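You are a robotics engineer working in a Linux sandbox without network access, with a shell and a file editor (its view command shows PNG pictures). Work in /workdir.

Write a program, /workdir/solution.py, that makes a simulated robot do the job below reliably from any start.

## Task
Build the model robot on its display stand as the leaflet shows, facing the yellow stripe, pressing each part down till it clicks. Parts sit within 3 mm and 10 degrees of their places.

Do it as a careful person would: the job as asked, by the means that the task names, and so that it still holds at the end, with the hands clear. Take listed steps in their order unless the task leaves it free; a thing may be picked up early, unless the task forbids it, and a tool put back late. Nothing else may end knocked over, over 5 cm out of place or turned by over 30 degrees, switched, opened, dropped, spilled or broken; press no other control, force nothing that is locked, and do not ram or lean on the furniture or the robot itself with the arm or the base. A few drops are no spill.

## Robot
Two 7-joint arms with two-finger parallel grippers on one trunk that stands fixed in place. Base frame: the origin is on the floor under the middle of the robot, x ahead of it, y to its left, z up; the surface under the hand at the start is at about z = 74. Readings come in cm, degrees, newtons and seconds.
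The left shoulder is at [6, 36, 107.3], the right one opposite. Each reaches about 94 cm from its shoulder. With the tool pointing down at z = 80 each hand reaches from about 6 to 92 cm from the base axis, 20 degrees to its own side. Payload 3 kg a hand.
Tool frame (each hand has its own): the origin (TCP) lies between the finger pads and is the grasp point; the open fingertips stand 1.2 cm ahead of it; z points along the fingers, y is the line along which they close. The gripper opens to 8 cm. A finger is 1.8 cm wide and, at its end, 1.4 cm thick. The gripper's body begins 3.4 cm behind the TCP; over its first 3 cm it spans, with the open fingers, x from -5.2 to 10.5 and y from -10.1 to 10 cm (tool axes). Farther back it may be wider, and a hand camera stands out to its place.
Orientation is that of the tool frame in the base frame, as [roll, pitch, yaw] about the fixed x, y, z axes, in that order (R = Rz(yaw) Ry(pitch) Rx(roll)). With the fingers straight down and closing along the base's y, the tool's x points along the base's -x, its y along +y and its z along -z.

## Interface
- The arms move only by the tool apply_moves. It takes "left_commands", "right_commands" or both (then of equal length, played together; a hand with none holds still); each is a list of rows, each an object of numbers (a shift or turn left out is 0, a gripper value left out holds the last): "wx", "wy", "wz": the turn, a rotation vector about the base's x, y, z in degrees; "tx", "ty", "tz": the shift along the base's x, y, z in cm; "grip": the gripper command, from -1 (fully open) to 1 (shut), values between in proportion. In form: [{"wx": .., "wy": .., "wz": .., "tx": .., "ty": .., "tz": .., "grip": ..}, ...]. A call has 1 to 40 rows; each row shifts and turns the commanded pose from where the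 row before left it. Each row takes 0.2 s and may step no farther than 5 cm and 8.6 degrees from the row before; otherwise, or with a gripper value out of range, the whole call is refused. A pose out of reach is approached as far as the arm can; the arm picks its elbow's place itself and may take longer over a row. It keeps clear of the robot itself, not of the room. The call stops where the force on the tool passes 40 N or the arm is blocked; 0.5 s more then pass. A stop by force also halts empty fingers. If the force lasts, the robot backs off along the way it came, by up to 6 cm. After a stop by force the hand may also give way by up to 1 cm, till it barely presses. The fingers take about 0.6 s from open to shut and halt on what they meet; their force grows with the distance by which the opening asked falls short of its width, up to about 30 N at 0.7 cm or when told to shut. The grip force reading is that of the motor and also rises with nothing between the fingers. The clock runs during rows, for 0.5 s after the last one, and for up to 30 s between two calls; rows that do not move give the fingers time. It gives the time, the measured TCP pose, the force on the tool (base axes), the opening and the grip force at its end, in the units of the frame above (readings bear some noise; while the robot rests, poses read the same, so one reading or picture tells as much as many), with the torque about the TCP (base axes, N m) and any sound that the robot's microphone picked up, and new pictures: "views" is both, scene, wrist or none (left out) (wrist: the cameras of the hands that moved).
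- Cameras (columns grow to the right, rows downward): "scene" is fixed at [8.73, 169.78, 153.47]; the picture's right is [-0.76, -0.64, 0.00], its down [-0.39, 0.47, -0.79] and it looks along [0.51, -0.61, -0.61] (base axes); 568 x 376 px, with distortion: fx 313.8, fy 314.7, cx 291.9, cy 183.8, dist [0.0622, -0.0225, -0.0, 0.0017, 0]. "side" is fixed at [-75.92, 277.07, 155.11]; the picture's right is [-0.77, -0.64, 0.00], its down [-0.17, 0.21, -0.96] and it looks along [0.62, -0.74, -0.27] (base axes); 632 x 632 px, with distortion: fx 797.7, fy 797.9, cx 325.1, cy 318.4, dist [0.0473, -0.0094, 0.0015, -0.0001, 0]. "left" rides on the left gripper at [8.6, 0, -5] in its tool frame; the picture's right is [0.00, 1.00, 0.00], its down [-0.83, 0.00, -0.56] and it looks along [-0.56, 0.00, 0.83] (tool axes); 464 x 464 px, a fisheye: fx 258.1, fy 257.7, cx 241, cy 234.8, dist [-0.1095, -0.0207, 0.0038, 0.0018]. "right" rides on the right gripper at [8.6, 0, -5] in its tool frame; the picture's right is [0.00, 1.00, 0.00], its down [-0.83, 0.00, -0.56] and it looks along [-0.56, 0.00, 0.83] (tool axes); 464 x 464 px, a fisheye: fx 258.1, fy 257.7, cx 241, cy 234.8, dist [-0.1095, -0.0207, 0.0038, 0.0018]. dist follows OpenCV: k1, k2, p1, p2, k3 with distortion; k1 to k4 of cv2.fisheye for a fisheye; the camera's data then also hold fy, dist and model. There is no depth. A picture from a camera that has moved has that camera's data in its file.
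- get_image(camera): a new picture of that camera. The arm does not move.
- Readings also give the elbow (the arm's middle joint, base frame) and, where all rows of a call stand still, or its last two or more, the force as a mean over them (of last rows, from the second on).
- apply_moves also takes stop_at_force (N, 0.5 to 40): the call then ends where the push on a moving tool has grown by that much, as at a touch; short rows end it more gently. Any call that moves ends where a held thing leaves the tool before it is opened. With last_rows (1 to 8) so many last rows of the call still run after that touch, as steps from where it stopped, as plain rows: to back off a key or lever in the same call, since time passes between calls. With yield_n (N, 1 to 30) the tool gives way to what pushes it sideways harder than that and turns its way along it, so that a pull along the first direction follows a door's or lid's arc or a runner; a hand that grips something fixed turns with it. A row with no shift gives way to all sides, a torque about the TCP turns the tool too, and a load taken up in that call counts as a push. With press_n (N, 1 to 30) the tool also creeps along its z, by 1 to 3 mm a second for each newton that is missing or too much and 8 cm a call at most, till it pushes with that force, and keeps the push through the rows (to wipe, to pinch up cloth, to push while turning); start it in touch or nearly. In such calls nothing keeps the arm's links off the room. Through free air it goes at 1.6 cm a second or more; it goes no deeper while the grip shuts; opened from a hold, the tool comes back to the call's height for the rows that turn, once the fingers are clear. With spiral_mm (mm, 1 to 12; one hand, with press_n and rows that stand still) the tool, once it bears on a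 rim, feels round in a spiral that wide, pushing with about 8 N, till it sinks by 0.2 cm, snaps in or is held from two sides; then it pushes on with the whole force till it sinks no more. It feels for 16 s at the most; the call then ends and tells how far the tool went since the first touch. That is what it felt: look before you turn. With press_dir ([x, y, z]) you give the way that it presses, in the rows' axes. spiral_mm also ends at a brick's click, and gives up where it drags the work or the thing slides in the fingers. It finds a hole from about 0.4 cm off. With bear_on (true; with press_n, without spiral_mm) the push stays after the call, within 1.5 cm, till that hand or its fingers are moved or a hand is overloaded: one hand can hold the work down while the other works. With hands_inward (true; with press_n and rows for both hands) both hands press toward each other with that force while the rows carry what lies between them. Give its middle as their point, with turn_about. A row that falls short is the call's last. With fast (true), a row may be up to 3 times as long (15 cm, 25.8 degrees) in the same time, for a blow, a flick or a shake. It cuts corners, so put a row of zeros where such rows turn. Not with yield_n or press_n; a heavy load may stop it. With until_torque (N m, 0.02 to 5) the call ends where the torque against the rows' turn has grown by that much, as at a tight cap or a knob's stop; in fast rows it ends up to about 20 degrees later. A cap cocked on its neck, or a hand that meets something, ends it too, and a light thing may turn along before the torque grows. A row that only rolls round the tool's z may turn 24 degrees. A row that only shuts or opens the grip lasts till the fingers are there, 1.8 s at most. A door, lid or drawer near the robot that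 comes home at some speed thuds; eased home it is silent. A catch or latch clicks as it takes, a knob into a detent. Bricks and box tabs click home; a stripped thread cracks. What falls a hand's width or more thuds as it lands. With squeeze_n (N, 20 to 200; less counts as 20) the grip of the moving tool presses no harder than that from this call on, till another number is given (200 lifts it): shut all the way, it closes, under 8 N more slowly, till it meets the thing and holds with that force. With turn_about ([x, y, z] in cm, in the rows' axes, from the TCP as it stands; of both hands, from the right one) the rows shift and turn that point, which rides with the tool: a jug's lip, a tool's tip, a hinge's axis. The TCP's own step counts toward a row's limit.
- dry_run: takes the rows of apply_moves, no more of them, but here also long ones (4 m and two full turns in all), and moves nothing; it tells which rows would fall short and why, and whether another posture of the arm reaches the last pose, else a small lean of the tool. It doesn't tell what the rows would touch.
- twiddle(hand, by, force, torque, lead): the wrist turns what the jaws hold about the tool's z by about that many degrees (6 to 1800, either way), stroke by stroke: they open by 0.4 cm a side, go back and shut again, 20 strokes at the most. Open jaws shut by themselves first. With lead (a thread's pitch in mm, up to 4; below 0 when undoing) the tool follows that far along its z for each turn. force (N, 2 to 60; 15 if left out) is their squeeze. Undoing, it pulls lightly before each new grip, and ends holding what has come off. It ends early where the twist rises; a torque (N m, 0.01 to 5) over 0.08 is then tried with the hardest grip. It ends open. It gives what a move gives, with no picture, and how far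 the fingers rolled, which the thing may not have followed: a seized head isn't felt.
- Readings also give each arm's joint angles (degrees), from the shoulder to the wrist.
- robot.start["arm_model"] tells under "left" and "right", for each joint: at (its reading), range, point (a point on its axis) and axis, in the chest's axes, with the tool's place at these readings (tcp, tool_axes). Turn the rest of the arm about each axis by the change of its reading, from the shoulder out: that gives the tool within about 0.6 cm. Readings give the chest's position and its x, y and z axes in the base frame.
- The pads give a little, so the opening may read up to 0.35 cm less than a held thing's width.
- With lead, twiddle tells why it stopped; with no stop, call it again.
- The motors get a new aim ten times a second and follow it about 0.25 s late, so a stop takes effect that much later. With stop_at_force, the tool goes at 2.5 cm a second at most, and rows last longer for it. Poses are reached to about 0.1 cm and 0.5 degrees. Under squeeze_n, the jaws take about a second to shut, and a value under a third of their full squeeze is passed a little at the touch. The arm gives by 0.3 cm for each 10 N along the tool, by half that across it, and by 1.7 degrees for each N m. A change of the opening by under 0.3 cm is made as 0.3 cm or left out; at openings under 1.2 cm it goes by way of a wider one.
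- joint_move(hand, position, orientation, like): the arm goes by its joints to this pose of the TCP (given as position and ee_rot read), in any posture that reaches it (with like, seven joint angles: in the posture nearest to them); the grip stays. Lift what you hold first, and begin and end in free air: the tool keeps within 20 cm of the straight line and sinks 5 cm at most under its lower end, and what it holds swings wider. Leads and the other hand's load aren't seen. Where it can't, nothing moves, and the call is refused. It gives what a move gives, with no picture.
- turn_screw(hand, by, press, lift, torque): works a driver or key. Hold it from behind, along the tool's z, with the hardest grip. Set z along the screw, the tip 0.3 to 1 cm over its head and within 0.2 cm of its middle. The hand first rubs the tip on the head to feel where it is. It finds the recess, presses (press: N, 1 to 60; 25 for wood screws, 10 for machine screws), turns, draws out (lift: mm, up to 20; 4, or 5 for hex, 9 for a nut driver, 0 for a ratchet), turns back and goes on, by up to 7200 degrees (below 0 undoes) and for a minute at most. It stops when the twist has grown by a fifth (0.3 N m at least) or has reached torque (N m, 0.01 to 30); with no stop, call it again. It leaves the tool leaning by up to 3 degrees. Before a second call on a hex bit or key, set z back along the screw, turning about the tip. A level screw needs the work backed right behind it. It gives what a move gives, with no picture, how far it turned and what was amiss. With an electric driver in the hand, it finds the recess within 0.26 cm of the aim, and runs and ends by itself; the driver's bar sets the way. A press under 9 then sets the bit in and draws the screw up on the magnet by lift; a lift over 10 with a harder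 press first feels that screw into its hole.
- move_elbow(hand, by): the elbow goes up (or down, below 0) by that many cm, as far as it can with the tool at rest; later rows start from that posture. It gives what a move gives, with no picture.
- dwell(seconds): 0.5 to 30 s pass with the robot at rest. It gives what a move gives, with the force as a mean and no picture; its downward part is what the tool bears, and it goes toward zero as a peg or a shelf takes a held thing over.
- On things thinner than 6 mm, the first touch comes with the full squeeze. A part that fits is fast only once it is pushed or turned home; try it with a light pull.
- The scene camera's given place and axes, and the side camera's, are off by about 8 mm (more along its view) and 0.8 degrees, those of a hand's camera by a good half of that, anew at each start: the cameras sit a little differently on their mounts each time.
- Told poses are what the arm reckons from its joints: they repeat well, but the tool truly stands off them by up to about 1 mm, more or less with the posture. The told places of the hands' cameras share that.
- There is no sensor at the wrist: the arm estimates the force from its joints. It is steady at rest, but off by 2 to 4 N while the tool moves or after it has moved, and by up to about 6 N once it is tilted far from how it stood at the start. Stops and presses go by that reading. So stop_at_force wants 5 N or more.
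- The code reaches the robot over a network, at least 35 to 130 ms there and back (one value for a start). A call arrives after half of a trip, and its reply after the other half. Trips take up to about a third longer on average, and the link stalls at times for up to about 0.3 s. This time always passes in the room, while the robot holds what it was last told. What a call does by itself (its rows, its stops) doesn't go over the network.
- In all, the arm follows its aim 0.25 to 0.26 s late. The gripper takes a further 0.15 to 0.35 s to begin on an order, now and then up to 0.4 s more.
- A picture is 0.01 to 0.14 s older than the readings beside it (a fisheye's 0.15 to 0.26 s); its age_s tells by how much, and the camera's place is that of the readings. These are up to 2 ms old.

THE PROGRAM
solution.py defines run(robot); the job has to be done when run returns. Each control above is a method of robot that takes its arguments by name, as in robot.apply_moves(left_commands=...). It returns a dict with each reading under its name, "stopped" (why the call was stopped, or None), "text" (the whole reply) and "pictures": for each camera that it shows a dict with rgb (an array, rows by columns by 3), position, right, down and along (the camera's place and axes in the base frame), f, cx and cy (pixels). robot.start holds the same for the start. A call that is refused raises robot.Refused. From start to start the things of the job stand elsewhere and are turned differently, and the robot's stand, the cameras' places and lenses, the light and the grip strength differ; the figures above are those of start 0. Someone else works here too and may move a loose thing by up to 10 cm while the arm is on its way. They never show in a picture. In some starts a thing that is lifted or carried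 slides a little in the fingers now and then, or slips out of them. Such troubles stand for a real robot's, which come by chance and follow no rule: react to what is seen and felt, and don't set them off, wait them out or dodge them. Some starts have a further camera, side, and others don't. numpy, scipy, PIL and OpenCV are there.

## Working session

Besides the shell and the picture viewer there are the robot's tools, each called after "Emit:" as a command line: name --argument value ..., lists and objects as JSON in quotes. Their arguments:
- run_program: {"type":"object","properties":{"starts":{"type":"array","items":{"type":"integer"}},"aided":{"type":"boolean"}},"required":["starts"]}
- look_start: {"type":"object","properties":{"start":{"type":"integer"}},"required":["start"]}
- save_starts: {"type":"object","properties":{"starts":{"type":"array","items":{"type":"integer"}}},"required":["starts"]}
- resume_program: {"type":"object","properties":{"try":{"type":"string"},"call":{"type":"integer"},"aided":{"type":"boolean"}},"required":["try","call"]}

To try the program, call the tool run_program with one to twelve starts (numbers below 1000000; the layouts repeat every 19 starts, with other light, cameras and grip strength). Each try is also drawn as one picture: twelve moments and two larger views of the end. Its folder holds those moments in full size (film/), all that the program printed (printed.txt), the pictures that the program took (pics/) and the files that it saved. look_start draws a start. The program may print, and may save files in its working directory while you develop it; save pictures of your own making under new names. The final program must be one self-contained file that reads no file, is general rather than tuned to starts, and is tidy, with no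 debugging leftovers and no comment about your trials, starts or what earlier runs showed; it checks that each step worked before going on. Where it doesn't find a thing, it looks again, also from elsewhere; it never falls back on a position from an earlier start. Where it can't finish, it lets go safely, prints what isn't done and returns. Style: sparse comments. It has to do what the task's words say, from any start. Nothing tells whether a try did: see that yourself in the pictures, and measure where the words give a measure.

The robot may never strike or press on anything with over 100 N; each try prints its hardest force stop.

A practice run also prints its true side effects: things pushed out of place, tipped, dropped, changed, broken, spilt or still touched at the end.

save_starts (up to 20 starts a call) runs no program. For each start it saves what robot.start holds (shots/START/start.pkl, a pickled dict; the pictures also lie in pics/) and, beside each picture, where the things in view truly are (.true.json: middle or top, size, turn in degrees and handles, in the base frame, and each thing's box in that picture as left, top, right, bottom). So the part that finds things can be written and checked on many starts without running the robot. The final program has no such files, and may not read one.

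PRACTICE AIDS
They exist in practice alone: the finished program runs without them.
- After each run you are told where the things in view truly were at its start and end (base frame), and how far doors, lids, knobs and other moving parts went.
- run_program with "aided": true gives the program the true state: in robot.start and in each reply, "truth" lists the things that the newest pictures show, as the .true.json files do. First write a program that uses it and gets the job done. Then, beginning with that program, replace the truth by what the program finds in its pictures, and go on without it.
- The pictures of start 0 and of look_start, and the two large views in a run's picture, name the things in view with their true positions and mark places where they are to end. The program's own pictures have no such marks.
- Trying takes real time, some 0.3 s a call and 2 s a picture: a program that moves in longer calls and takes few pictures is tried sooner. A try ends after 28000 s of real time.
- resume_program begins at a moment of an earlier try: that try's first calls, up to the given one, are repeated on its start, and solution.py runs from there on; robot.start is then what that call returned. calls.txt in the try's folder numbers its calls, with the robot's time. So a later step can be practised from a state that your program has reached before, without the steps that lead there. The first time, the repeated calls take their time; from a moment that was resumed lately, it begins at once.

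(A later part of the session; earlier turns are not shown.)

```bash
cd /workdir; cat src/c_vision.py
```

```text
from b_shapes import *


# ---------------------------------------------------------------- pictures

# Colour class, then mean and spread of log(R / G), log(B / G) and log(G), each relative to the mat.
PALETTE = np.array([
    (DARK, .26, -.22, -.85, .08, .09, .35), (DARK, .27, -.23, -.3, .05, .05, .25),
    (GREY, .25, -.23, -.3, .06, .06, .27), (GREY, .25, -.22, .25, .045, .05, .25),
    (WHITE, .32, -.35, .35, .045, .05, .27), (WHITE, .3, -.33, .85, .045, .05, .22),
    (ORANGE, .76, -.93, -.37, .07, .19, .3), (ORANGE, .74, -1, .33, .07, .19, .28),
    (RED, 1.15, -.24, -.9, .22, .11, .3), (RED, 1.15, -.31, -.3, .22, .09, .3),
    (GREEN, -.28, -.68, -.3, .18, .13, .3), (GREEN, -.32, -.72, .28, .13, .11, .27),
    (YELLOW, .45, -1.2, .25, .06, .2, .33), (YELLOW, .42, -1.17, .75, .05, .2, .22), (TEAL, -.6, -.23, -.05, .27, .07, .35),
    (WOOD, .53, -.58, -.26, .045, .06, .3), (WOOD, .48, -.52, .42, .055, .08, .28),
    (BLUE, 0, 0, -.25, .05, .05, .3), (BLUE, 0, 0, .05, .045, .045, .22), (BLUE, .04, -.06, .4, .05, .05, .25)])


def camera_pose(picture):
    u, _, v = np.linalg.svd(np.array([picture[k] for k in ('right', 'down', 'along')], float).T)
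    return frame(u @ v, picture['position'])


def bluish(rgb):
    r, g, b = np.moveaxis(rgb, -1, 0)
    return (b > 1.3 * r) & (b > 1.08 * g) & (g > 1.1 * r) & (b > 25)


class View:
    """A hand camera's picture. odds holds, for each pixel, the share of each colour class."""

    def __init__(self, picture, screens=()):
        self.pose = self.told = camera_pose(picture)
        self.focal, self.centre = np.array([picture['f'], picture['fy']]), np.array([picture['cx'], picture['cy']])
        self.bend = np.r_[np.array(picture['dist'], float)[::-1], 1]
        self.rgb = picture['rgb'].astype(np.float32)
        self.screens = list(screens)
        mat = self.rgb[bluish(self.rgb)]
        tone = np.log(cv2.GaussianBlur(self.rgb, (0, 0), .6) + 8)
        tone -= np.log((np.median(mat, 0) if len(mat) > 3000 else (55, 85, 120)) + np.float32(8))
        self.tone = np.stack([tone[..., 0] - tone[..., 1], tone[..., 2] - tone[..., 1], tone[..., 1]], -1)
        self.odds = np.zeros((BLUE + 1,) + self.rgb.shape[:2], np.float32)
        for colour, *numbers in PALETTE:
            mean, spread = np.float32(numbers).reshape(2, 3)
            self.odds[int(colour)] += (1 + (((self.tone - mean) / spread) ** 2).sum(-1) / 8) ** -5.5 / spread.prod()
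        self.odds /= self.odds.sum(0) + .02
        self.odds[[DARK, GREY]] += .3 * self.odds[[GREY, DARK]]

    @property
    def eye(self):
        return self.pose[:3, 3]

    def project(self, points, pose=None):
        pose = self.pose if pose is None else pose
        local = (points - pose[:3, 3]) @ pose[:3, :3]
        radial = norm(local[..., :2]) + 1e-9
        theta = np.arctan2(radial, local[..., 2])
        bent = theta * np.polyval(self.bend, np.minimum(theta ** 2, 2))
        return local[..., :2] * (bent / radial)[..., None] * self.focal + self.centre

    def inside(self, pixels):
        limit = np.array(self.rgb.shape[1::-1]) - 6
        return (norm(pixels - self.centre) < .9 * self.focal[0]) & ((pixels > 5) & (pixels < limit)).all(-1)

    def sample(self, image, pixels, mode=cv2.INTER_LINEAR):
        flat = pixels.reshape(-1, 2).astype(np.float32)
        padded = np.vstack([flat, np.zeros((512 - len(flat) % 512, 2), np.float32)]).reshape(-1, 512, 2)
        values = cv2.remap(image, padded, None, mode).reshape((-1,) + image.shape[2:])
        return values[:len(flat)].reshape(pixels.shape[:-1] + image.shape[2:])

    def share(self, colours, pixels):
        """The odds of each pixel's own colour class."""
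        height, width = self.rgb.shape[:2]
        stacked = np.clip(pixels, 0, (width - 1, height - 1)) + colours[..., None] * (0, height)
        return self.sample(self.odds.reshape(-1, width), stacked)

    def evidence(self, colours, pixels):
        return np.log((self.share(colours, pixels) + .03) / .2)

    def clear(self, points, bodies=()):
        """Which points are in the picture with no hand or given body, as (shape, pose), in front of them."""
        free = self.inside(self.project(points))
        for shape, T in [(s, self.pose @ local) for s, local in self.screens] + list(bodies):
            local = inv(T)
            eye = apply(local, self.eye)
            free[free] = shape.cast(eye, apply(local, points[free]) - eye)[0] > .995
        return free


# ---------------------------------------------------------------- the mat's grid

def grid_samples():
    along_x = lattice(np.arange(-11, 12, 2), np.arange(-42, 43, 2), [0.])
    along_y = lattice(np.arange(-10, 11, 2), np.arange(-43, 44, 2), [0.])
    along = np.vstack([np.tile(X, (len(along_x), 1)), np.tile(Y, (len(along_y), 1))])
    points = np.vstack([along_x, along_y])
    return np.vstack([points - .4 * along, points + .4 * along]), np.vstack([along, along])


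GRID, GRID_ALONG = grid_samples()


def grid_marks(view, mat, reach):
    """Points of the mat's lines, the pixels where the lines are seen near them, and the lines' normals."""
    points, along = apply(mat, GRID), GRID_ALONG @ mat[:3, :3].T
    across, pixels = np.cross(along, Z), view.project(points)
    tangent = (view.project(points + .01 * along) - pixels) * 100
    normal = unit(tangent[:, ::-1] * (1, -1))
    scale = (normal * (view.project(points + .01 * across) - pixels)).sum(1) * 100
    i = np.flatnonzero(view.inside(pixels) & (np.abs(scale) > 5) & (norm(tangent) > 4))
    steps, window, rank = np.arange(-reach - .3, reach + .301, .025), np.arange(25), np.arange(len(i))
    strip = (points[i, None, None] + across[i, None, None] * steps[:, None, None]
             + along[i, None, None] * np.array([[-.25], [0], [.25]]))
    colour = view.sample(view.rgb, view.project(strip)).mean(2)
    light = ndimage.gaussian_filter1d(colour[..., 1], 2, axis=1)
    ridge = light[:, 12:-12] - np.maximum(light[:, :-24], light[:, 24:])
    j = ridge.argmax(1)
    before, after, height = colour[rank, j], colour[rank, j + 24], ridge[rank, j]
    bump = light[rank[:, None], j[:, None] + window]
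    bump = bump - bump[:, :1] - (bump[:, -1:] - bump[:, :1]) * window / 24
    bump = np.maximum(bump - .35 * bump.max(1, keepdims=True), 0)
    offset = steps[j] + .025 * (bump * window).sum(1) / (bump.sum(1) + 1e-6)
    good = (bluish(before) & bluish(after) & (height > .12 * before[:, 1] + 2)
            & (np.abs(before - after)[:, 1] < .6 * height) & (j > 0) & (j < ridge.shape[1] - 1))
    i = i[good]
    return GRID[i], view.project(points[i] + across[i] * offset[good, None]), normal[i]


def misses(view, marks, T, pose=None):
    """Pixels by which the marked points of a body at T miss their lines."""
    return ((view.project(apply(T, marks[0]), pose) - marks[1]) * marks[2]).sum(1)


def pin(view, mat):
    """Corrects the camera's pose by the grid."""
    start, stiffness = view.pose, np.repeat([60, 1e5], 3)
    for reach in (.45, .25):
        marks = grid_marks(view, mat, reach)
        if len(marks[0]) > 30:
            view.pose = view.pose @ twist(solve(lambda x: misses(view, marks, mat, view.pose @ twist(x)), 6, .5,
                                                stiffness, pull=lambda x: untwist(inv(start) @ view.pose @ twist(x))))


# ---------------------------------------------------------------- fitting shapes

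GAMMA = 1.8  # blur acts on the light, not on the pixel values


def edge_marks(view, shape, T, reach, bodies=()):
    """Outline points of a shape, the pixels where edges of fitting colours lie near them, and weighted normals."""
    i, out, inner, outer = shape.outline(apply(inv(T), view.eye))
    points, out = apply(T, shape.points[i]), out @ T[:3, :3].T
    keep = (inner != outer) & view.clear(points + .12 * out, bodies) & view.clear(points - .12 * out, bodies)
    i, points, out, inner, outer = (a[keep] for a in (i, points, out, inner, outer))
    pixels = view.project(points)
    tangent = (view.project(points + .01 * shape.along[i] @ T[:3, :3].T) - pixels) * 100
    span, tangent = shape.length[i] * norm(tangent), unit(tangent)
    normal = tangent[:, ::-1] * (1, -1)
    normal *= np.sign((normal * (view.project(points + .01 * out) - pixels)).sum(1))[:, None]
    steps, rank = np.arange(-reach - 3, reach + 3.01, .5), np.arange(len(i))
    strip = pixels[:, None] + normal[:, None] * steps[:, None]
    colour = view.sample(view.rgb, strip[:, :, None] + tangent[:, None, None] * [[-1], [0], [1]], cv2.INTER_CUBIC).mean(2)
    light = (np.maximum(colour, 0) + 4) ** GAMMA
    slope = norm(ndimage.gaussian_filter1d(light, 1.2, axis=1, order=1) * light.mean(1, keepdims=True) ** (1 / GAMMA - 1))
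    own = view.share(inner[:, None], strip) - (outer >= 0)[:, None] * view.share(outer[:, None], strip)
    drop = np.clip(ndimage.correlate1d(own, np.r_[[.25] * 4, [0] * 5, [-.25] * 4], axis=1), 0, 1)
    peak = (slope >= np.roll(slope, 1, 1)) & (slope >= np.roll(slope, -1, 1))
    merit = peak * slope / (slope + 8) * (drop + .12)
    j = (merit * np.exp(-.4 * (steps / reach) ** 2))[:, 6:-6].argmax(1) + 6
    a, b, c = (slope[rank, j + k] for k in (-1, 0, 1))
    offset = steps[j] + .5 * np.clip(.5 * (a - c) / np.minimum(a - 2 * b + c, -1e-6), -1, 1)
    weight = merit[rank, j] * span / 3
    return shape.points[i], pixels + normal * offset[:, None], normal * np.sqrt(weight)[:, None], span / 3


def fit(views, shape, T, reaches=(7, 5, 3, 2, 1.5), bodies=(), slack=(1, 1, 1, 20, 20, 20), axes=np.eye(4), anchor=None):
    """Fits a shape's pose to pictures. slack is how far (cm, degrees) it may be off its anchor, in the given axes."""
    anchor = T if anchor is None else anchor
    pivot = placed(axes, apply(anchor, shape.middle))
    stiffness, back = (np.array(slack) * np.repeat([1, np.pi / 180], 3)) ** -2., inv(pivot)
    for reach in reaches:
        marks = [edge_marks(view, shape, T, reach, bodies) for view in views]

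        def moved(x):
            return pivot @ twist(x) @ back @ T

        def residual(x):
            pose = moved(x)
            return np.concatenate([misses(view, m, pose) for view, m in zip(views, marks)])

        T = moved(solve(residual, 6, reach / 5, stiffness, 2, lambda x: untwist(back @ moved(x) @ inv(anchor) @ pivot)))
    return T


class Likeness(namedtuple('Likeness', 'quality size')):
    @property
    def score(self):
        return (self.quality - .2) * self.size


def likeness(views, shape, T, bodies=()):
    """How well a shape's colours and edges agree with the pictures. Small solids count for more than their area."""
    count = len(shape.solids)
    colour, area = np.zeros(count), np.full(count, 1e-6)
    edges = length = 1e-6
    for view in views:
        eye = apply(inv(T), view.eye)
        ticks = np.linspace(-1.05, 1.05, 48) * shape.radius
        spots = apply(placed(swing(Z, eye - shape.middle), shape.middle), lattice(ticks, ticks, [0.]))
        depth, which, _ = shape.cast(eye, spots - eye)
        hit = np.isfinite(depth)
        points = apply(T, eye + (spots - eye)[hit] * depth[hit, None])
        free = view.clear(points, bodies)
        which, cell = which[hit][free], (ticks[1] - ticks[0]) ** 2 / len(views)
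        colour += np.bincount(which, view.evidence(shape.colours[which], view.project(points[free])), count) * cell
        area += np.bincount(which, minlength=count) * cell
        marks = edge_marks(view, shape, T, 1.5, bodies)
        weight = norm(marks[2]) ** 2
        edges += (weight * np.exp(-misses(view, marks, T) ** 2 / (weight + 1e-9))).sum()
        length += marks[3].sum()
    size = np.sqrt(area).sum()
    return Likeness((colour / np.sqrt(area)).sum() / size / 3 + edges / length, size)


# ---------------------------------------------------------------- finding things on the desk

CELL, LEVEL, BARE = .3, .4, BLUE + 1


class Sweep:
    """Evidence for each colour at each place and height over a stretch of the desk, from several pictures."""

    def __init__(self, views, low, high, ground, bodies=(), cell=CELL):
        self.cell = cell
        xs, ys = (np.arange(a - 10, b + 10, cell) for a, b in zip(low, high))
        self.places = lattice(xs, ys, [0.])
        self.places[:, 2] = ground(self.places)
        self.stride = len(ys)
        self.volume = np.zeros((BARE + 1, 20, len(self.places)), np.float32)
        count = np.full(self.volume.shape[1:], .05, np.float32)
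        for view in views:
            i = np.flatnonzero(angle(view.eye - self.places, Z) < 58)
            i = i[view.clear(self.places[i] + Z, bodies)]
            weight = np.float32(unit(view.eye - self.places[i])[:, 2] ** 4)
            points = self.places[i] + np.arange(20)[:, None, None] * LEVEL * Z
            pixels = view.project(points)
            for colour in range(WOOD):
                self.volume[colour][:, i] += weight * view.sample(view.odds[colour], pixels)
            count[:, i] += weight
            bare = view.sample(view.odds[WOOD] + view.odds[BLUE], pixels[0])
            self.volume[BARE, 0, i] = np.maximum(self.volume[BARE, 0, i], bare)
        self.volume[:WOOD] = np.log((self.volume[:WOOD] / count + .04) / .2) - .6 * self.volume[BARE, 0]
        self.volume[BARE] -= 1
        self.within = ((self.places[:, :2] >= low) & (self.places[:, :2] <= high)).all(1)

    def cover(self, things, height):
        """Rules out the places that these boxes take up at a height over the ground."""
        for T, half in zip(*things):
            i = np.flatnonzero(self.within & (norm(self.places - T[:3, 3]) < norm(half) + 1))
            self.within[i[(np.abs(apply(inv(T), self.places[i] + height * Z)) < half).all(1)]] = False

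    def guesses(self, name, count):
        """The likeliest distinct poses of a part at rest, spread over its ways to rest."""
        shape, found = SHAPES[name], []
        flat, size = self.volume.ravel(), len(self.places)
        signs = self.volume[np.unique(shape.colours), 2:14].max((0, 1)).reshape(-1, self.stride) > .5
        cells = np.flatnonzero(self.within & ndimage.maximum_filter(signs, int(shape.radius / 2 / self.cell) * 2 + 1).ravel())
        for way, (rest, points, colours, weights) in enumerate(templates(name) if len(cells) else ()):
            for yaw in np.arange(0, 360, 15):
                spot = np.rint(apply(turn(Z, yaw), points) / (self.cell, self.cell, LEVEL)).astype(int)
                index = (colours * 20 + np.minimum(spot[:, 2], 19)) * size + spot[:, 0] * self.stride + spot[:, 1]
                rough = flat[index[::4] + cells[:, None]] @ weights[::4]
                best = cells[np.argsort(-rough)[:400]]
                scores = flat[index + best[:, None]] @ weights
                for _ in range(3):
                    k = scores.argmax()
                    found.append([scores[k], way, shift(self.places[best[k]]) @ turn(Z, yaw) @ rest])
                    scores[norm(self.places[best] - self.places[best[k]]) < 2.5] = -np.inf
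        chosen = []
        while len(chosen) < count and (found := [f for f in found if f[0] > 0]):
            _, way, T = max(found, key=lambda f: f[0])
            chosen.append(T)
            middle = apply(T, shape.middle)
            for f in found:
                near = norm(apply(f[2], shape.middle) - middle) < 1.5
                f[0] *= 0 if near and alike(name, T, f[2], 1.5, 40) else (.93 if near else 1) * (.93 if f[1] == way else 1)
        return chosen


def alike(name, A, B, distance, degrees):
    """Whether two poses of a part are near the same, its symmetry aside."""
    turned = np.degrees(norm(untwist(inv(A) @ B @ symmetries(name))[:, 3:])).min()
    return turned < degrees and apart(A, B, SHAPES[name].middle)[0] < distance


@lru_cache(None)
def templates(name):
    """For each way a part can rest: its top's points with their colours, and a ring of bare desk round it."""
    found = []
    for rest in rests(name, -.1 if name == 'beacon' else .1):
        shape = SHAPES[name]
        step = shape.radius / 11
        ticks = np.arange(-14, 15) * step
        above = lattice(ticks, ticks, [20.])
        depth, which, _ = shape.cast(apply(inv(rest), above), np.tile(-rest[2, :3], (len(above), 1)))
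        top = np.isfinite(depth)
        ring = np.abs(ndimage.distance_transform_edt(~top.reshape(29, 29)).ravel() - 2) < .5
        above[:, 2] = np.where(top, 20 - depth, 0)
        keep = top | ring
        colours = np.where(top, shape.colours[which], BARE)[keep]
        found.append((rest, above[keep], colours, np.float32(step / np.sqrt(np.bincount(colours)[colours]))))
    return found


def settled(views, shape, T, bodies=()):
    """The nearest views that show a shape, and its pose fitted to them from a rough guess."""
    middle = apply(T, shape.middle)
    seeing = [view for view in views if view.clear(middle[None], bodies)[0] and angle(view.eye - middle, Z) < 60]
    seeing = sorted(seeing, key=lambda view: norm(view.eye - middle))[:3]
    if seeing:
        coarse = 200 / norm(seeing[0].eye - middle)
        T = fit(seeing, shape, T, (coarse * .8, coarse * .6, coarse * .4, 3, 2, 1.5), bodies, (1, 1, .3, 12, 12, 20))
    return seeing, T


# ---------------------------------------------------------------- calibration

MAT_TOP, MAT_THICKNESS = 74.8, .8


def spot_stand(views, low, high, shape=SHAPES['stand']):
    """The pose of the stand, with what is built on it, or None."""
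    best, least = None, .45
    for T in Sweep(views, low, high, lambda points: MAT_TOP, cell=.6).guesses('stand', 3):
        seeing, T = settled(views, shape, T)
        quality = likeness(seeing, shape, T).quality
        if quality > least:
            best, least = T, quality
    return best


def calibrate_by_stand(views, stands):
    """The camera's place on its mount and the stand's pose, from the stand as each view sees it."""
    corners = SHAPES['stand'].corners
    seen = [view.project(apply(T, corners)) for view, T in zip(views, stands)]
    start = placed(turn(Z, heading(stands[0])), [*np.mean(stands, 0)[:2, 3], MAT_TOP + 1.4])

    def residual(x):
        points = apply(start @ twist(np.r_[x[6:9], 0, 0, x[9]]), corners)
        return np.concatenate([(view.project(points, view.told @ twist(x[:6])) - pixels).ravel()
                               for view, pixels in zip(views, seen)])

    x = solve(residual, 10, 4, np.array([5, 5, 2, 1e5, 1e5, 1e5, 0, 0, 100, 0]), 8)
    return twist(x[:6]), start @ twist(np.r_[x[6:9], 0, 0, x[9]])


def desk_map(views, places, colours):
    """The mean odds of some colours at places on the desk."""
    total = count = 1e-6
    for view in views:
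        weight = view.clear(places) * unit(view.eye - places)[:, 2] ** 4
        total = total + weight * view.sample(view.odds[list(colours)].sum(0), view.project(places))
        count = count + weight
    return total / count * (count > .02)


def find_mat(views, stand):
    xs, ys = np.arange(-32, 28, .2), np.arange(-64, 64, .2)
    places = lattice(xs, ys, [-1.4]) + stand[:3, 3]
    blue = ndimage.binary_opening((desk_map(views, places, [BLUE]) > .5).reshape(len(xs), -1), iterations=2)
    labels, count = ndimage.label(ndimage.binary_closing(blue, iterations=3))
    points = places[labels.ravel() == np.bincount(labels.ravel(), minlength=2)[1:].argmax() + 1]
    if len(points) < 10000:
        raise Trouble('the mat is not in view')
    centre, size, degrees = cv2.minAreaRect(np.float32(points[:, :2]))
    return placed(turn(Z, (degrees + 45) % 90 - 45), [*centre, stand[2, 3] - 1.4])


def calibrate_by_grid(views, fix, mat):
    """Refines the camera's place on its mount, and the mat's pose as this arm tells it."""
    for reach, stiffness in ((.7, 300), (.5, 30), (.3, 1), (.3, 1)):
        for view in views:
            view.pose = view.told @ fix
        marks = [grid_marks(view, mat, reach) for view in views]

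        def residual(x):
            return np.concatenate([misses(view, m, mat @ twist(x[6:]), view.pose @ twist(x[:6]))
                                   for view, m in zip(views, marks)])

        x = solve(residual, 12, 1 + 3 * reach, np.array([1, 1, 1, 1e3, 1e3, 1e3, 0, 0, 10, 1e5, 1e5, 0]) * stiffness)
        fix, mat = fix @ twist(x[:6]), mat @ twist(x[6:])
    return fix, mat
```

```bash
cd /workdir; cat src/d_arm.py src/e_desk.py
```

```text
from c_vision import *


# ---------------------------------------------------------------- arms

class Chain:
    """Kinematics of one arm, for many poses at once."""

    def __init__(self, model, chest):
        self.axes = unit(np.array(model['axis'], float))
        self.points = np.array(model['point']) + chest
        self.at = np.radians(model['at'])
        self.low, self.high = np.radians(model['range']).T
        self.tool = frame(np.array(model['tool_axes']).T, np.array(model['tcp']) + chest)
        self.cross = [np.cross(np.eye(3), a) for a in self.axes]

    def forward(self, q):
        R, p = np.tile(np.eye(3), (len(q), 1, 1)), np.zeros((len(q), 3))
        axes, points = [], []
        for j, K in enumerate(self.cross):
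            axes.append(R @ self.axes[j])
            points.append(R @ self.points[j] + p)
            a = (q[:, j] - self.at[j])[:, None, None]
            R = R @ (np.eye(3) + np.sin(a) * K + (1 - np.cos(a)) * K @ K)
            p = points[-1] - R @ self.points[j]
        return frame(R, p) @ self.tool, np.stack(axes, 1), np.stack(points, 1)

    def inverse(self, goals):
        """Elbow-up joint angles (degrees), and the degrees left to the nearest limit."""
        q = np.tile(np.radians([0., 25, 0, 105, 0, 50, 0]), (len(goals), 1))
        out = goals[:, :3, 3] - 20 * goals[:, :3, 2] - self.points[0]
        q[:, 0] = np.arctan2(out[:, 1], out[:, 0]) * self.axes[0, 2]
        for step in range(24):
            T, axes, points = self.forward(q)
            if step < 4:
                x = goals[:, :3, 0]
                q[:, 6] += np.arctan2((np.cross(T[:, :3, 0], x) * axes[:, 6]).sum(1), (T[:, :3, 0] * x).sum(1))
                T, axes, points = self.forward(q)
            spin = Rotation.from_matrix(goals[:, :3, :3] @ T[:, :3, :3].transpose(0, 2, 1)).as_rotvec()
            error = np.hstack([goals[:, :3, 3] - T[:, :3, 3], 25 * spin])
            J = np.concatenate([np.cross(axes, T[:, None, :3, 3] - points), 25 * axes], 2)
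            drift = np.zeros_like(q)
            if step < 18:
                drift[:, 2] = -.4 * q[:, 2]
                drift[:, 5] = np.maximum(.25 - q[:, 5], 0)
            wanted = error - (drift[:, None] @ J)[:, 0]
            damped = J.transpose(0, 2, 1) @ J + (20 if step < 8 else 1) * np.eye(6)
            dq = drift + (J @ np.linalg.solve(damped, wanted[..., None]))[..., 0]
            q += dq / np.maximum(1, np.abs(dq).max(1, keepdims=True) / .5)
            q[:, :6] = np.clip(q[:, :6], self.low[:6], self.high[:6])
        middle = (self.low[6] + self.high[6]) / 2
        q[:, 6] = (q[:, 6] - middle + np.pi) % (2 * np.pi) - np.pi + middle
        room = np.degrees(np.minimum(q - self.low, self.high - q))
        room[:, 3] = np.minimum(room[:, 3], np.degrees(q[:, 3]) - 32)
        return np.degrees(q), np.where(norm(error) < .3, room.min(1), -1.)


# ---------------------------------------------------------------- collisions

Boxes = namedtuple('Boxes', 'pose half')


def boxes(bounds, T=np.eye(4)):
    """Boxes from rows of x0, x1, y0, y1, z0, z1 in the frame or frames T."""
    bounds = np.asarray(bounds, float)
    low, high = bounds[..., 0::2], bounds[..., 1::2]
    pose = T[..., None, :, :] @ shift((low + high) / 2)
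    return Boxes(pose, np.broadcast_to((high - low) / 2, pose.shape[:-2] + (3,)))


def joined(*sets):
    return Boxes(np.concatenate([s.pose for s in sets], -3), np.concatenate([s.half for s in sets], -2))


def gaps(A, B, cap=3.):
    """For each row of the boxes A, the least gap to the boxes B (one set, or one for each row)."""
    def hull(S):
        reach = (np.abs(S.pose[..., :3, :3]) @ S.half[..., None])[..., 0]
        return S.pose[..., :3, 3].astype(np.float32), reach.astype(np.float32)

    (a, ra), (b, rb) = hull(A), hull(B)
    near = True
    for k in range(3):
        near = near & (np.abs(a[:, :, None, k] - b[..., None, :, k]) < ra[:, :, None, k] + rb[..., None, :, k] + cap)
    least = np.full(len(a), cap)
    pairs = np.argwhere(near)
    for first in range(0, len(pairs), 20000):
        n, i, j = pairs[first:first + 20000].T
        j = (n, j) if b.ndim == 3 else j
        T = inv(A.pose[n, i]) @ B.pose[j]
        own, other = np.broadcast_to(np.eye(3), (len(n), 3, 3)), T[:, :3, :3].transpose(0, 2, 1)
        edges = unit(np.cross(own[:, :, None], other[:, None]).reshape(-1, 9, 3) + 1e-7)
        axes = np.concatenate([own, other, edges], 1)
        gap = (np.abs(axes @ T[:, :3, 3:]) - np.abs(axes) @ A.half[n, i][..., None]
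               - np.abs(axes @ T[:, :3, :3]) @ B.half[j][..., None])
        np.minimum.at(least, n, gap.max((1, 2)))
    return least


FINGER = np.array([(-.9, .9, 0, 1.45, -.6, 1.2), (-1, 1, 0, 2, -1.4, -.6), (-1.05, 1.05, 0, 2.55, -3.4, -1.4)])
PALM = np.array([(-3.2, 3.2, -6, 6, -11.5, -3.4), (-2.6, 2.6, -10.2, 10.2, -10.5, -3.4),
                 (-5.3, -3, -1.7, 1.7, -8.4, -4.8), (7.4, 11.1, -1.7, 1.7, -8.6, -4.6),
                 (3, 8.5, -1.2, 1.2, -10, -6.5), (-4.5, 4.5, -4.5, 4.5, -26, -11.5), (-3.5, 3.5, -9, 9, -15.5, -11.5)])
FINGER_SHAPE, PALM_SHAPE = (Shape([block(DARK, *bounds) for bounds in part], 20) for part in (FINGER, PALM))


def screens(T, width):
    """A gripper as shapes that hide things from a camera."""
    return [(PALM_SHAPE, T)] + [(FINGER_SHAPE, T @ turn(Z, side) @ shift(width / 2 * Y)) for side in (0, 180)]


def gripper(T, width, slack=0.):
    """The boxes of a gripper whose fingers sweep from width to width + slack."""
    half = np.broadcast_to(width, T.shape[:-2])[..., None, None] / 2
    one = FINGER + half * [0, 0, 1, 1, 0, 0] + np.array([0, 0, 0, slack / 2, 0, 0])
    two = one[..., [0, 1, 3, 2, 4, 5]] * [1, 1, -1, -1, 1, 1]
    return joined(boxes(np.concatenate([one, two], -2), T), boxes(PALM, T))


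def links(chain, q):
    """The boxes of wrist and forearm."""
    _, axes, points = chain.forward(np.radians(q))
    parts = []
    for along, bounds in ((unit(points[:, 6] - points[:, 5]), (-5.5, 13.5, -5.5, 5.5, -5.5, 5.5)),
                          (-axes[:, 4] * np.sign(((points[:, 5] - points[:, 3]) * axes[:, 4]).sum(1))[:, None],
                           (-5.5, 40, -6, 6, -12.5, 12.5))):
        R = np.stack([along, np.cross(axes[:, 5], along), axes[:, 5]], 2)
        parts.append(boxes([bounds], frame(R, points[:, 5])))
    return joined(*parts)


# ---------------------------------------------------------------- motion

DOWN = frame(np.diag([-1., 1, -1]))
STILL = [{}, {}]


def route(A, B, vias=(), extra=0., step=2.5):
    """Poses from A to B through vias (x, y, z, share of the turn done); the tool rolls by extra degrees more."""
    tilt = swing(A[:3, 2], B[:3, 2])
    roll = heading(inv(tilt @ A) @ B) + extra
    tilt = untwist(tilt)[3:]
    knots, samples = np.array([(*A[:3, 3], 0), *vias, (*B[:3, 3], 1)]), []
    for a, b in zip(knots, knots[1:]):
        if norm(b - a) > 1e-6 or not vias:
            count = max(norm(b[:3] - a[:3]) / step, (b[3] - a[3]) * (np.degrees(norm(tilt)) + abs(roll)) / 8)
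            samples += [*np.linspace(a, b, int(count) + 2)[1:], b]
    samples = np.array(samples or knots)
    share = samples[:, 3]
    poses = frame(Rotation.from_rotvec(share[:, None] * tilt).as_matrix()) @ A @ turn(Z, share * roll)
    return placed(poses, samples[:, :3])


def detours(a, b, side):
    """Sets of vias from a to b, the shortest first."""
    found = {}
    for height, aside, share in itertools.product((0, 83, 88, 93, 99, 104), ((0, 0), (-12, 0), (0, 14), (-12, 14)),
                                                  (.5, 0, 1)):
        up, over = np.maximum(a, (-999, -999, height)), np.maximum(b, (-999, -999, height))
        middle = (up + over) / 2 + (aside[0], aside[1] * side, 0)
        vias = ((*up, 0), (*middle, share), (*over, 1))
        found[vias] = norm(np.diff([a, up, middle, over, b], axis=0)).sum() + 8 * abs(share - .5)
    return [()] + sorted(found, key=found.get)


def rows(start, poses):
    before = np.concatenate([start[None], poses[:-1]])
    spin = Rotation.from_matrix(poses[:, :3, :3] @ before[:, :3, :3].transpose(0, 2, 1)).as_rotvec(degrees=True)
    steps = np.hstack([poses[:, :3, 3] - before[:, :3, 3], spin])
    return [dict(zip(('tx', 'ty', 'tz', 'wx', 'wy', 'wz'), map(float, step))) for step in steps]


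Load = namedtuple('Load', 'name pose width')


class Rig:
    """The two hands with their cameras. offset takes a hand's told poses to true ones."""

    def __init__(self, robot):
        self.robot, self.state, self.heard = robot, robot.start, ''
        chest = np.array(self.state['chest position'])
        self.chain = {hand: Chain(self.state['arm_model'][hand], chest) for hand in HANDS}
        self.mount = {hand: inv(self.told(hand)) @ camera_pose(self.state['pictures'][hand]) for hand in HANDS}
        self.fix = {hand: np.eye(4) for hand in HANDS}
        self.offset = {hand: np.eye(4) for hand in HANDS}
        self.load = dict.fromkeys(HANDS)

    def told(self, hand):
        R = Rotation.from_euler('xyz', self.state[hand + '_ee_rot'], degrees=True).as_matrix()
        return frame(R, self.state[hand + '_position'])

    def tool(self, hand):
        return self.offset[hand] @ self.told(hand)

    def width(self, hand):
        return self.state[hand + '_gripper_width']

    def joints(self, hand):
        return np.array(self.state[hand + '_joint angles'])

    def send(self, hand, steps, **options):
        for first in range(0, len(steps), 40):
            self.state = self.robot.apply_moves(**{hand + '_commands': steps[first:first + 40]}, **options)
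            self.heard += ' '.join(line for line in self.state['text'].splitlines() if line.startswith('heard'))
            if self.state['stopped']:
                break

    def grip(self, hand, width):
        self.send(hand, [{'grip': float(1 - min(width, 8) / 4)}])
        return self.width(hand)

    def line(self, hand, goal, step=2., **options):
        """Moves straight to the goal; tells whether the tool got there."""
        start = self.tool(hand)
        self.send(hand, rows(start, route(start, goal, step=step)) + STILL, **options)
        distance, degrees = apart(self.tool(hand), goal)
        return distance < .4 and degrees < 2

    def settle(self, hand, goal, point=np.zeros(3), within=.04):
        """Takes out what is left of a move, as judged at a point of the tool."""
        for _ in range(5):
            distance, degrees = apart(self.tool(hand), goal, point)
            if distance < within and degrees < .6:
                break
            start = self.tool(hand)
            self.send(hand, rows(start, (start @ twist(.7 * untwist(inv(start) @ goal)))[None]) + STILL)

    def body(self, hand, poses, q):
        parts = [gripper(poses, self.width(hand)), links(self.chain[hand], q)]
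        if self.load[hand]:
            parts.append(boxes(SHAPES[self.load[hand].name].bounds, poses @ self.load[hand].pose))
        return joined(*parts)

    def standing(self, hand):
        return Boxes(*(a[0] for a in self.body(hand, self.tool(hand)[None], self.joints(hand)[None])))

    def rolls(self, hand, start, goal):
        """The extra rolls with which the last joint stays within its range."""
        chain, found = self.chain[hand], []
        for extra in (0, -360, 360):
            poses = np.concatenate([start[None], route(start, goal, extra=extra, step=8)])
            last = np.unwrap(np.r_[self.joints(hand)[6], chain.inverse(poses)[0][:, 6]], period=360)[-1]
            if chain.low[6] < np.radians(last) < chain.high[6]:
                found.append(extra)
        return found

    def find_way(self, hand, goal, obstacles):
        start, chain = self.tool(hand), self.chain[hand]
        obstacles, refusals = joined(obstacles, self.standing(OTHER[hand])), 0
        for extra, vias in itertools.product(self.rolls(hand, start, goal),
                                             detours(start[:3, 3], goal[:3, 3], SIDE[hand])):
            poses = np.concatenate([start[None], route(start, goal, vias, extra)])
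            q, room = chain.inverse(poses)
            if room[2:].min(initial=room[-1]) < 0:
                continue
            gap = gaps(self.body(hand, poses, q), obstacles, 2.)
            gone = np.r_[0, np.cumsum(norm(np.diff(poses[:, :3, 3], axis=0)))]
            if (gap < np.minimum(np.minimum(gap[0] + gone / 5, gap[-1] + (gone[-1] - gone) / 5), 1.8) - .1).any():
                continue
            sparse = poses[np.unique(np.linspace(1, len(poses) - 1, 40).astype(int))]
            try:
                if 'short' not in self.robot.dry_run(**{hand + '_commands': rows(start, sparse)})['text']:
                    return poses
            except self.robot.Refused:
                continue
            refusals += 1
            if refusals == 5:
                break
        return None

    def travel(self, hand, goal, obstacles):
        poses = self.find_way(hand, goal, obstacles)
        if poses is None:
            raise NoWay(f'the {hand} hand finds no free way')
        self.send(hand, rows(poses[0], poses[1:]) + STILL)
        distance, degrees = apart(self.tool(hand), goal)
        if self.state['stopped'] or distance > 1 or degrees > 4:
            raise Trouble(f'the {hand} hand did not arrive')

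    def stances(self, hand, target, distance, slants, obstacles):
        """Free tool poses from which the hand's camera has the target well in view, with their costs."""
        yaw, pitch, around, slant = lattice(np.arange(-180, 180, 20), (-15, 0, 15, 30), np.arange(0, 360, 30),
                                            slants).T
        sight = (turn(Z, around) @ turn(Y, -slant))[:, :3, :3] @ -Z
        poses = turn(Z, yaw) @ turn(Y, -pitch) @ DOWN
        poses[:, :3, 3] = target - distance * sight - poses[:, :3, :3] @ self.mount[hand][:3, 3]
        aside = angle((poses @ self.mount[hand])[:, :3, :3] @ (0, -.2, 1), sight)
        keep = aside < 24
        poses, sight, cost = poses[keep], sight[keep], (aside[keep] / 20) ** 2 + np.abs(pitch[keep]) / 30
        q, room = self.chain[hand].inverse(poses)
        free = gaps(self.body(hand, poses, q), joined(obstacles, self.standing(OTHER[hand]))) > 2
        across = unit(np.cross(sight, Z))
        rays = boxes([(-.5, .5, -.5, .5, -distance, -min(distance - 1, 9))],
                     frame(np.stack([across, np.cross(sight, across), sight], 2), target))
        cost += 4 * (gaps(rays, obstacles, .1) < 0) + np.maximum(30 - room, 0) / 15
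        cost += np.abs(q - self.joints(hand)).sum(1) / 150
        keep = free & (room > 10)
        return poses[keep], sight[keep], cost[keep]

    def take(self, hand, poses, cost, obstacles):
        """Goes to the cheapest of the poses that it finds a way to."""
        for i in np.argsort(cost)[:6]:
            try:
                return self.travel(hand, poses[i], obstacles)
            except NoWay:
                pass
        raise NoWay(f'the {hand} hand finds no place to look from')
from d_arm import *


# ---------------------------------------------------------------- the work place

# In the mat's frame: the mat, the desk, and margins round them where other things stand.
ROOM = [(-12, 12, -44, 44, -.8, 0), (-15, 60, -90, 90, -10, -.8), (14.2, 60, -90, 90, -.8, 1), (26, 60, -90, 90, 0, 12),
        (-15, 60, 56, 90, 0, 12), (-15, 60, -90, -56, 0, 12), (-15, 60, 62, 90, 0, 50), (-15, 60, -90, -62, 0, 50)]
LEAFLET_LEAN = 36


@lru_cache(None)
def model(built):
    """The stand with the parts built so far."""
    return Shape(SOLIDS['stand'] + [solid._replace(corners=solid.corners + SEATS[name])
                                    for name in built for solid in SOLIDS[name]])


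def blobs(views, mat, xs, ys, z, colours):
    """The patches of some colours on the desk, each as its places in the mat's frame."""
    places = lattice(xs, ys, [z])
    found = (desk_map(views, apply(mat, places), colours) > .55).reshape(len(xs), -1)
    labels, count = ndimage.label(ndimage.binary_opening(found))
    return [places[labels.ravel() == k + 1] for k in range(count)]


def find_leaflet(views, mat):
    sheets = blobs(views, mat, np.arange(12, 20, .2), np.arange(-56, 56, .2), -.8, [WHITE, GREY])
    sheet = max(sheets, key=lambda places: np.ptp(places[:, 1]), default=None)
    if sheet is None or np.ptp(sheet[:, 1]) < 40:
        foot, right, left = 14, -56, 56
    else:
        foot = np.median([sheet[sheet[:, 1] == y, 0].min() for y in np.unique(sheet[:, 1])]) - .3
        right, left = sheet[:, 1].min() - 2, sheet[:, 1].max() + 2
    return boxes([(0, 6, right, left, 0, 34)], mat @ shift([foot, 0, -.8]) @ turn(Y, LEAFLET_LEAN))


def find_posts(views, mat):
    found = []
    for places in blobs(views, mat, np.arange(-11, 11, .2), np.arange(-43, 43, .2), .2, [WOOD]):
        middle = np.median(places, 0)
        wooden = desk_map(views, apply(mat, middle + np.arange(12)[:, None] * .4 * Z), [WOOD])
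        if len(places) > 12:
            found.append(np.repeat(middle * (1, 1, 0), 2) + (-1, 1, -1, 1, 0, .7 + .4 * np.r_[wooden > .8 * wooden[0], False].argmin()))
    return boxes(np.reshape(found, (-1, 6)), mat)


class Desk:
    """What is known of the mat, the stand, the loose parts and what else is in the way."""

    def __init__(self, views, mat, stand):
        self.mat, self.stand = mat, stand
        self.parts, self.built = {}, ()
        self.fixtures = joined(boxes(ROOM, mat), find_leaflet(views, mat), find_posts(views, mat))

    def seat(self, name):
        return self.stand @ shift(SEATS[name])

    def ground(self, points, ramp=2.5):
        beyond = (np.abs(apply(inv(self.mat), points)[:, :2]) - (12, 44)).max(1)
        x, y = np.abs(apply(inv(self.stand), points)[:, :2]).T
        on_stand = (x < 6.8) & (y < 5.8) & (x + y < 10.2)
        return MAT_TOP + 1.4 * on_stand - MAT_THICKNESS * np.clip((beyond + .3) / ramp, 0, 1)

    def bodies(self, near, but=None):
        """The things that may hide what is at a point."""
        return [(model(self.built), self.stand)] + [(SHAPES[name], T) for name, T in self.parts.items()
                                                    if name != but and norm(T[:3, 3] - near) < 13]

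    def things(self, but=None):
        return joined(boxes(model(self.built).bounds, self.stand),
                      *(boxes(SHAPES[name].bounds, T) for name, T in self.parts.items() if name != but))

    def obstacles(self, but=None):
        return joined(self.fixtures, self.things(but))

    def overlaps(self, name, T, others):
        core = SHAPES[name].bounds + np.tile((.3, -.3), 3)
        return gaps(boxes(core[(np.diff(core)[:, ::2] > 0).all(1)], T[None]), others, .1)[0] < 0

    def weigh(self, name, T, like):
        """A likeness, lowered where the part would sink in, float or stand in an odd way."""
        corners = apply(T, SHAPES[name].corners)
        lowest = (corners[:, 2] - self.ground(corners, .3)).min()
        doubt = .4 * max(-.2 - lowest, 0) + .15 * np.clip(lowest - .25, 0, 1) + .03 * (T[2, 2] < .8)
        doubt += .15 * (self.ground(corners) > MAT_TOP).all()
        return like._replace(quality=like.quality - doubt)

    def search(self, views, names, low, high, cell=CELL, count=6, on_stand=False):
        """Finds loose parts, the clearest first; what is found is ruled out for the others."""
        for name in names:
            self.parts.pop(name, None)
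        hiding = [(model(self.built), self.stand)]
        sweep, found = Sweep(views, low, high, self.ground, hiding, cell), []
        if not on_stand:
            sweep.cover(boxes([(-7, 7, -6, 6, -3, 3)], self.stand), 0)
        for least in (.75, .62, .45):
            taken = self.things()
            sweep.cover(taken, 1.1)
            for name in set(names) - set(self.parts):
                for T in sweep.guesses(name, count):
                    seeing, T = settled(views, SHAPES[name], T, hiding)
                    if seeing:
                        found.append((self.weigh(name, T, likeness(seeing, SHAPES[name], T, hiding)), name, T))
            assigned = set(self.parts)
            for like, name, T in sorted(found, key=lambda f: -f[0].score):
                if name not in assigned and like.quality > .45 and not self.overlaps(name, T, taken):
                    assigned.add(name)
                    taken = joined(taken, boxes(SHAPES[name].bounds, T))
                    if like.quality > least:
                        self.parts[name] = T
            if set(names) <= set(self.parts):
                break
            count *= 2
```

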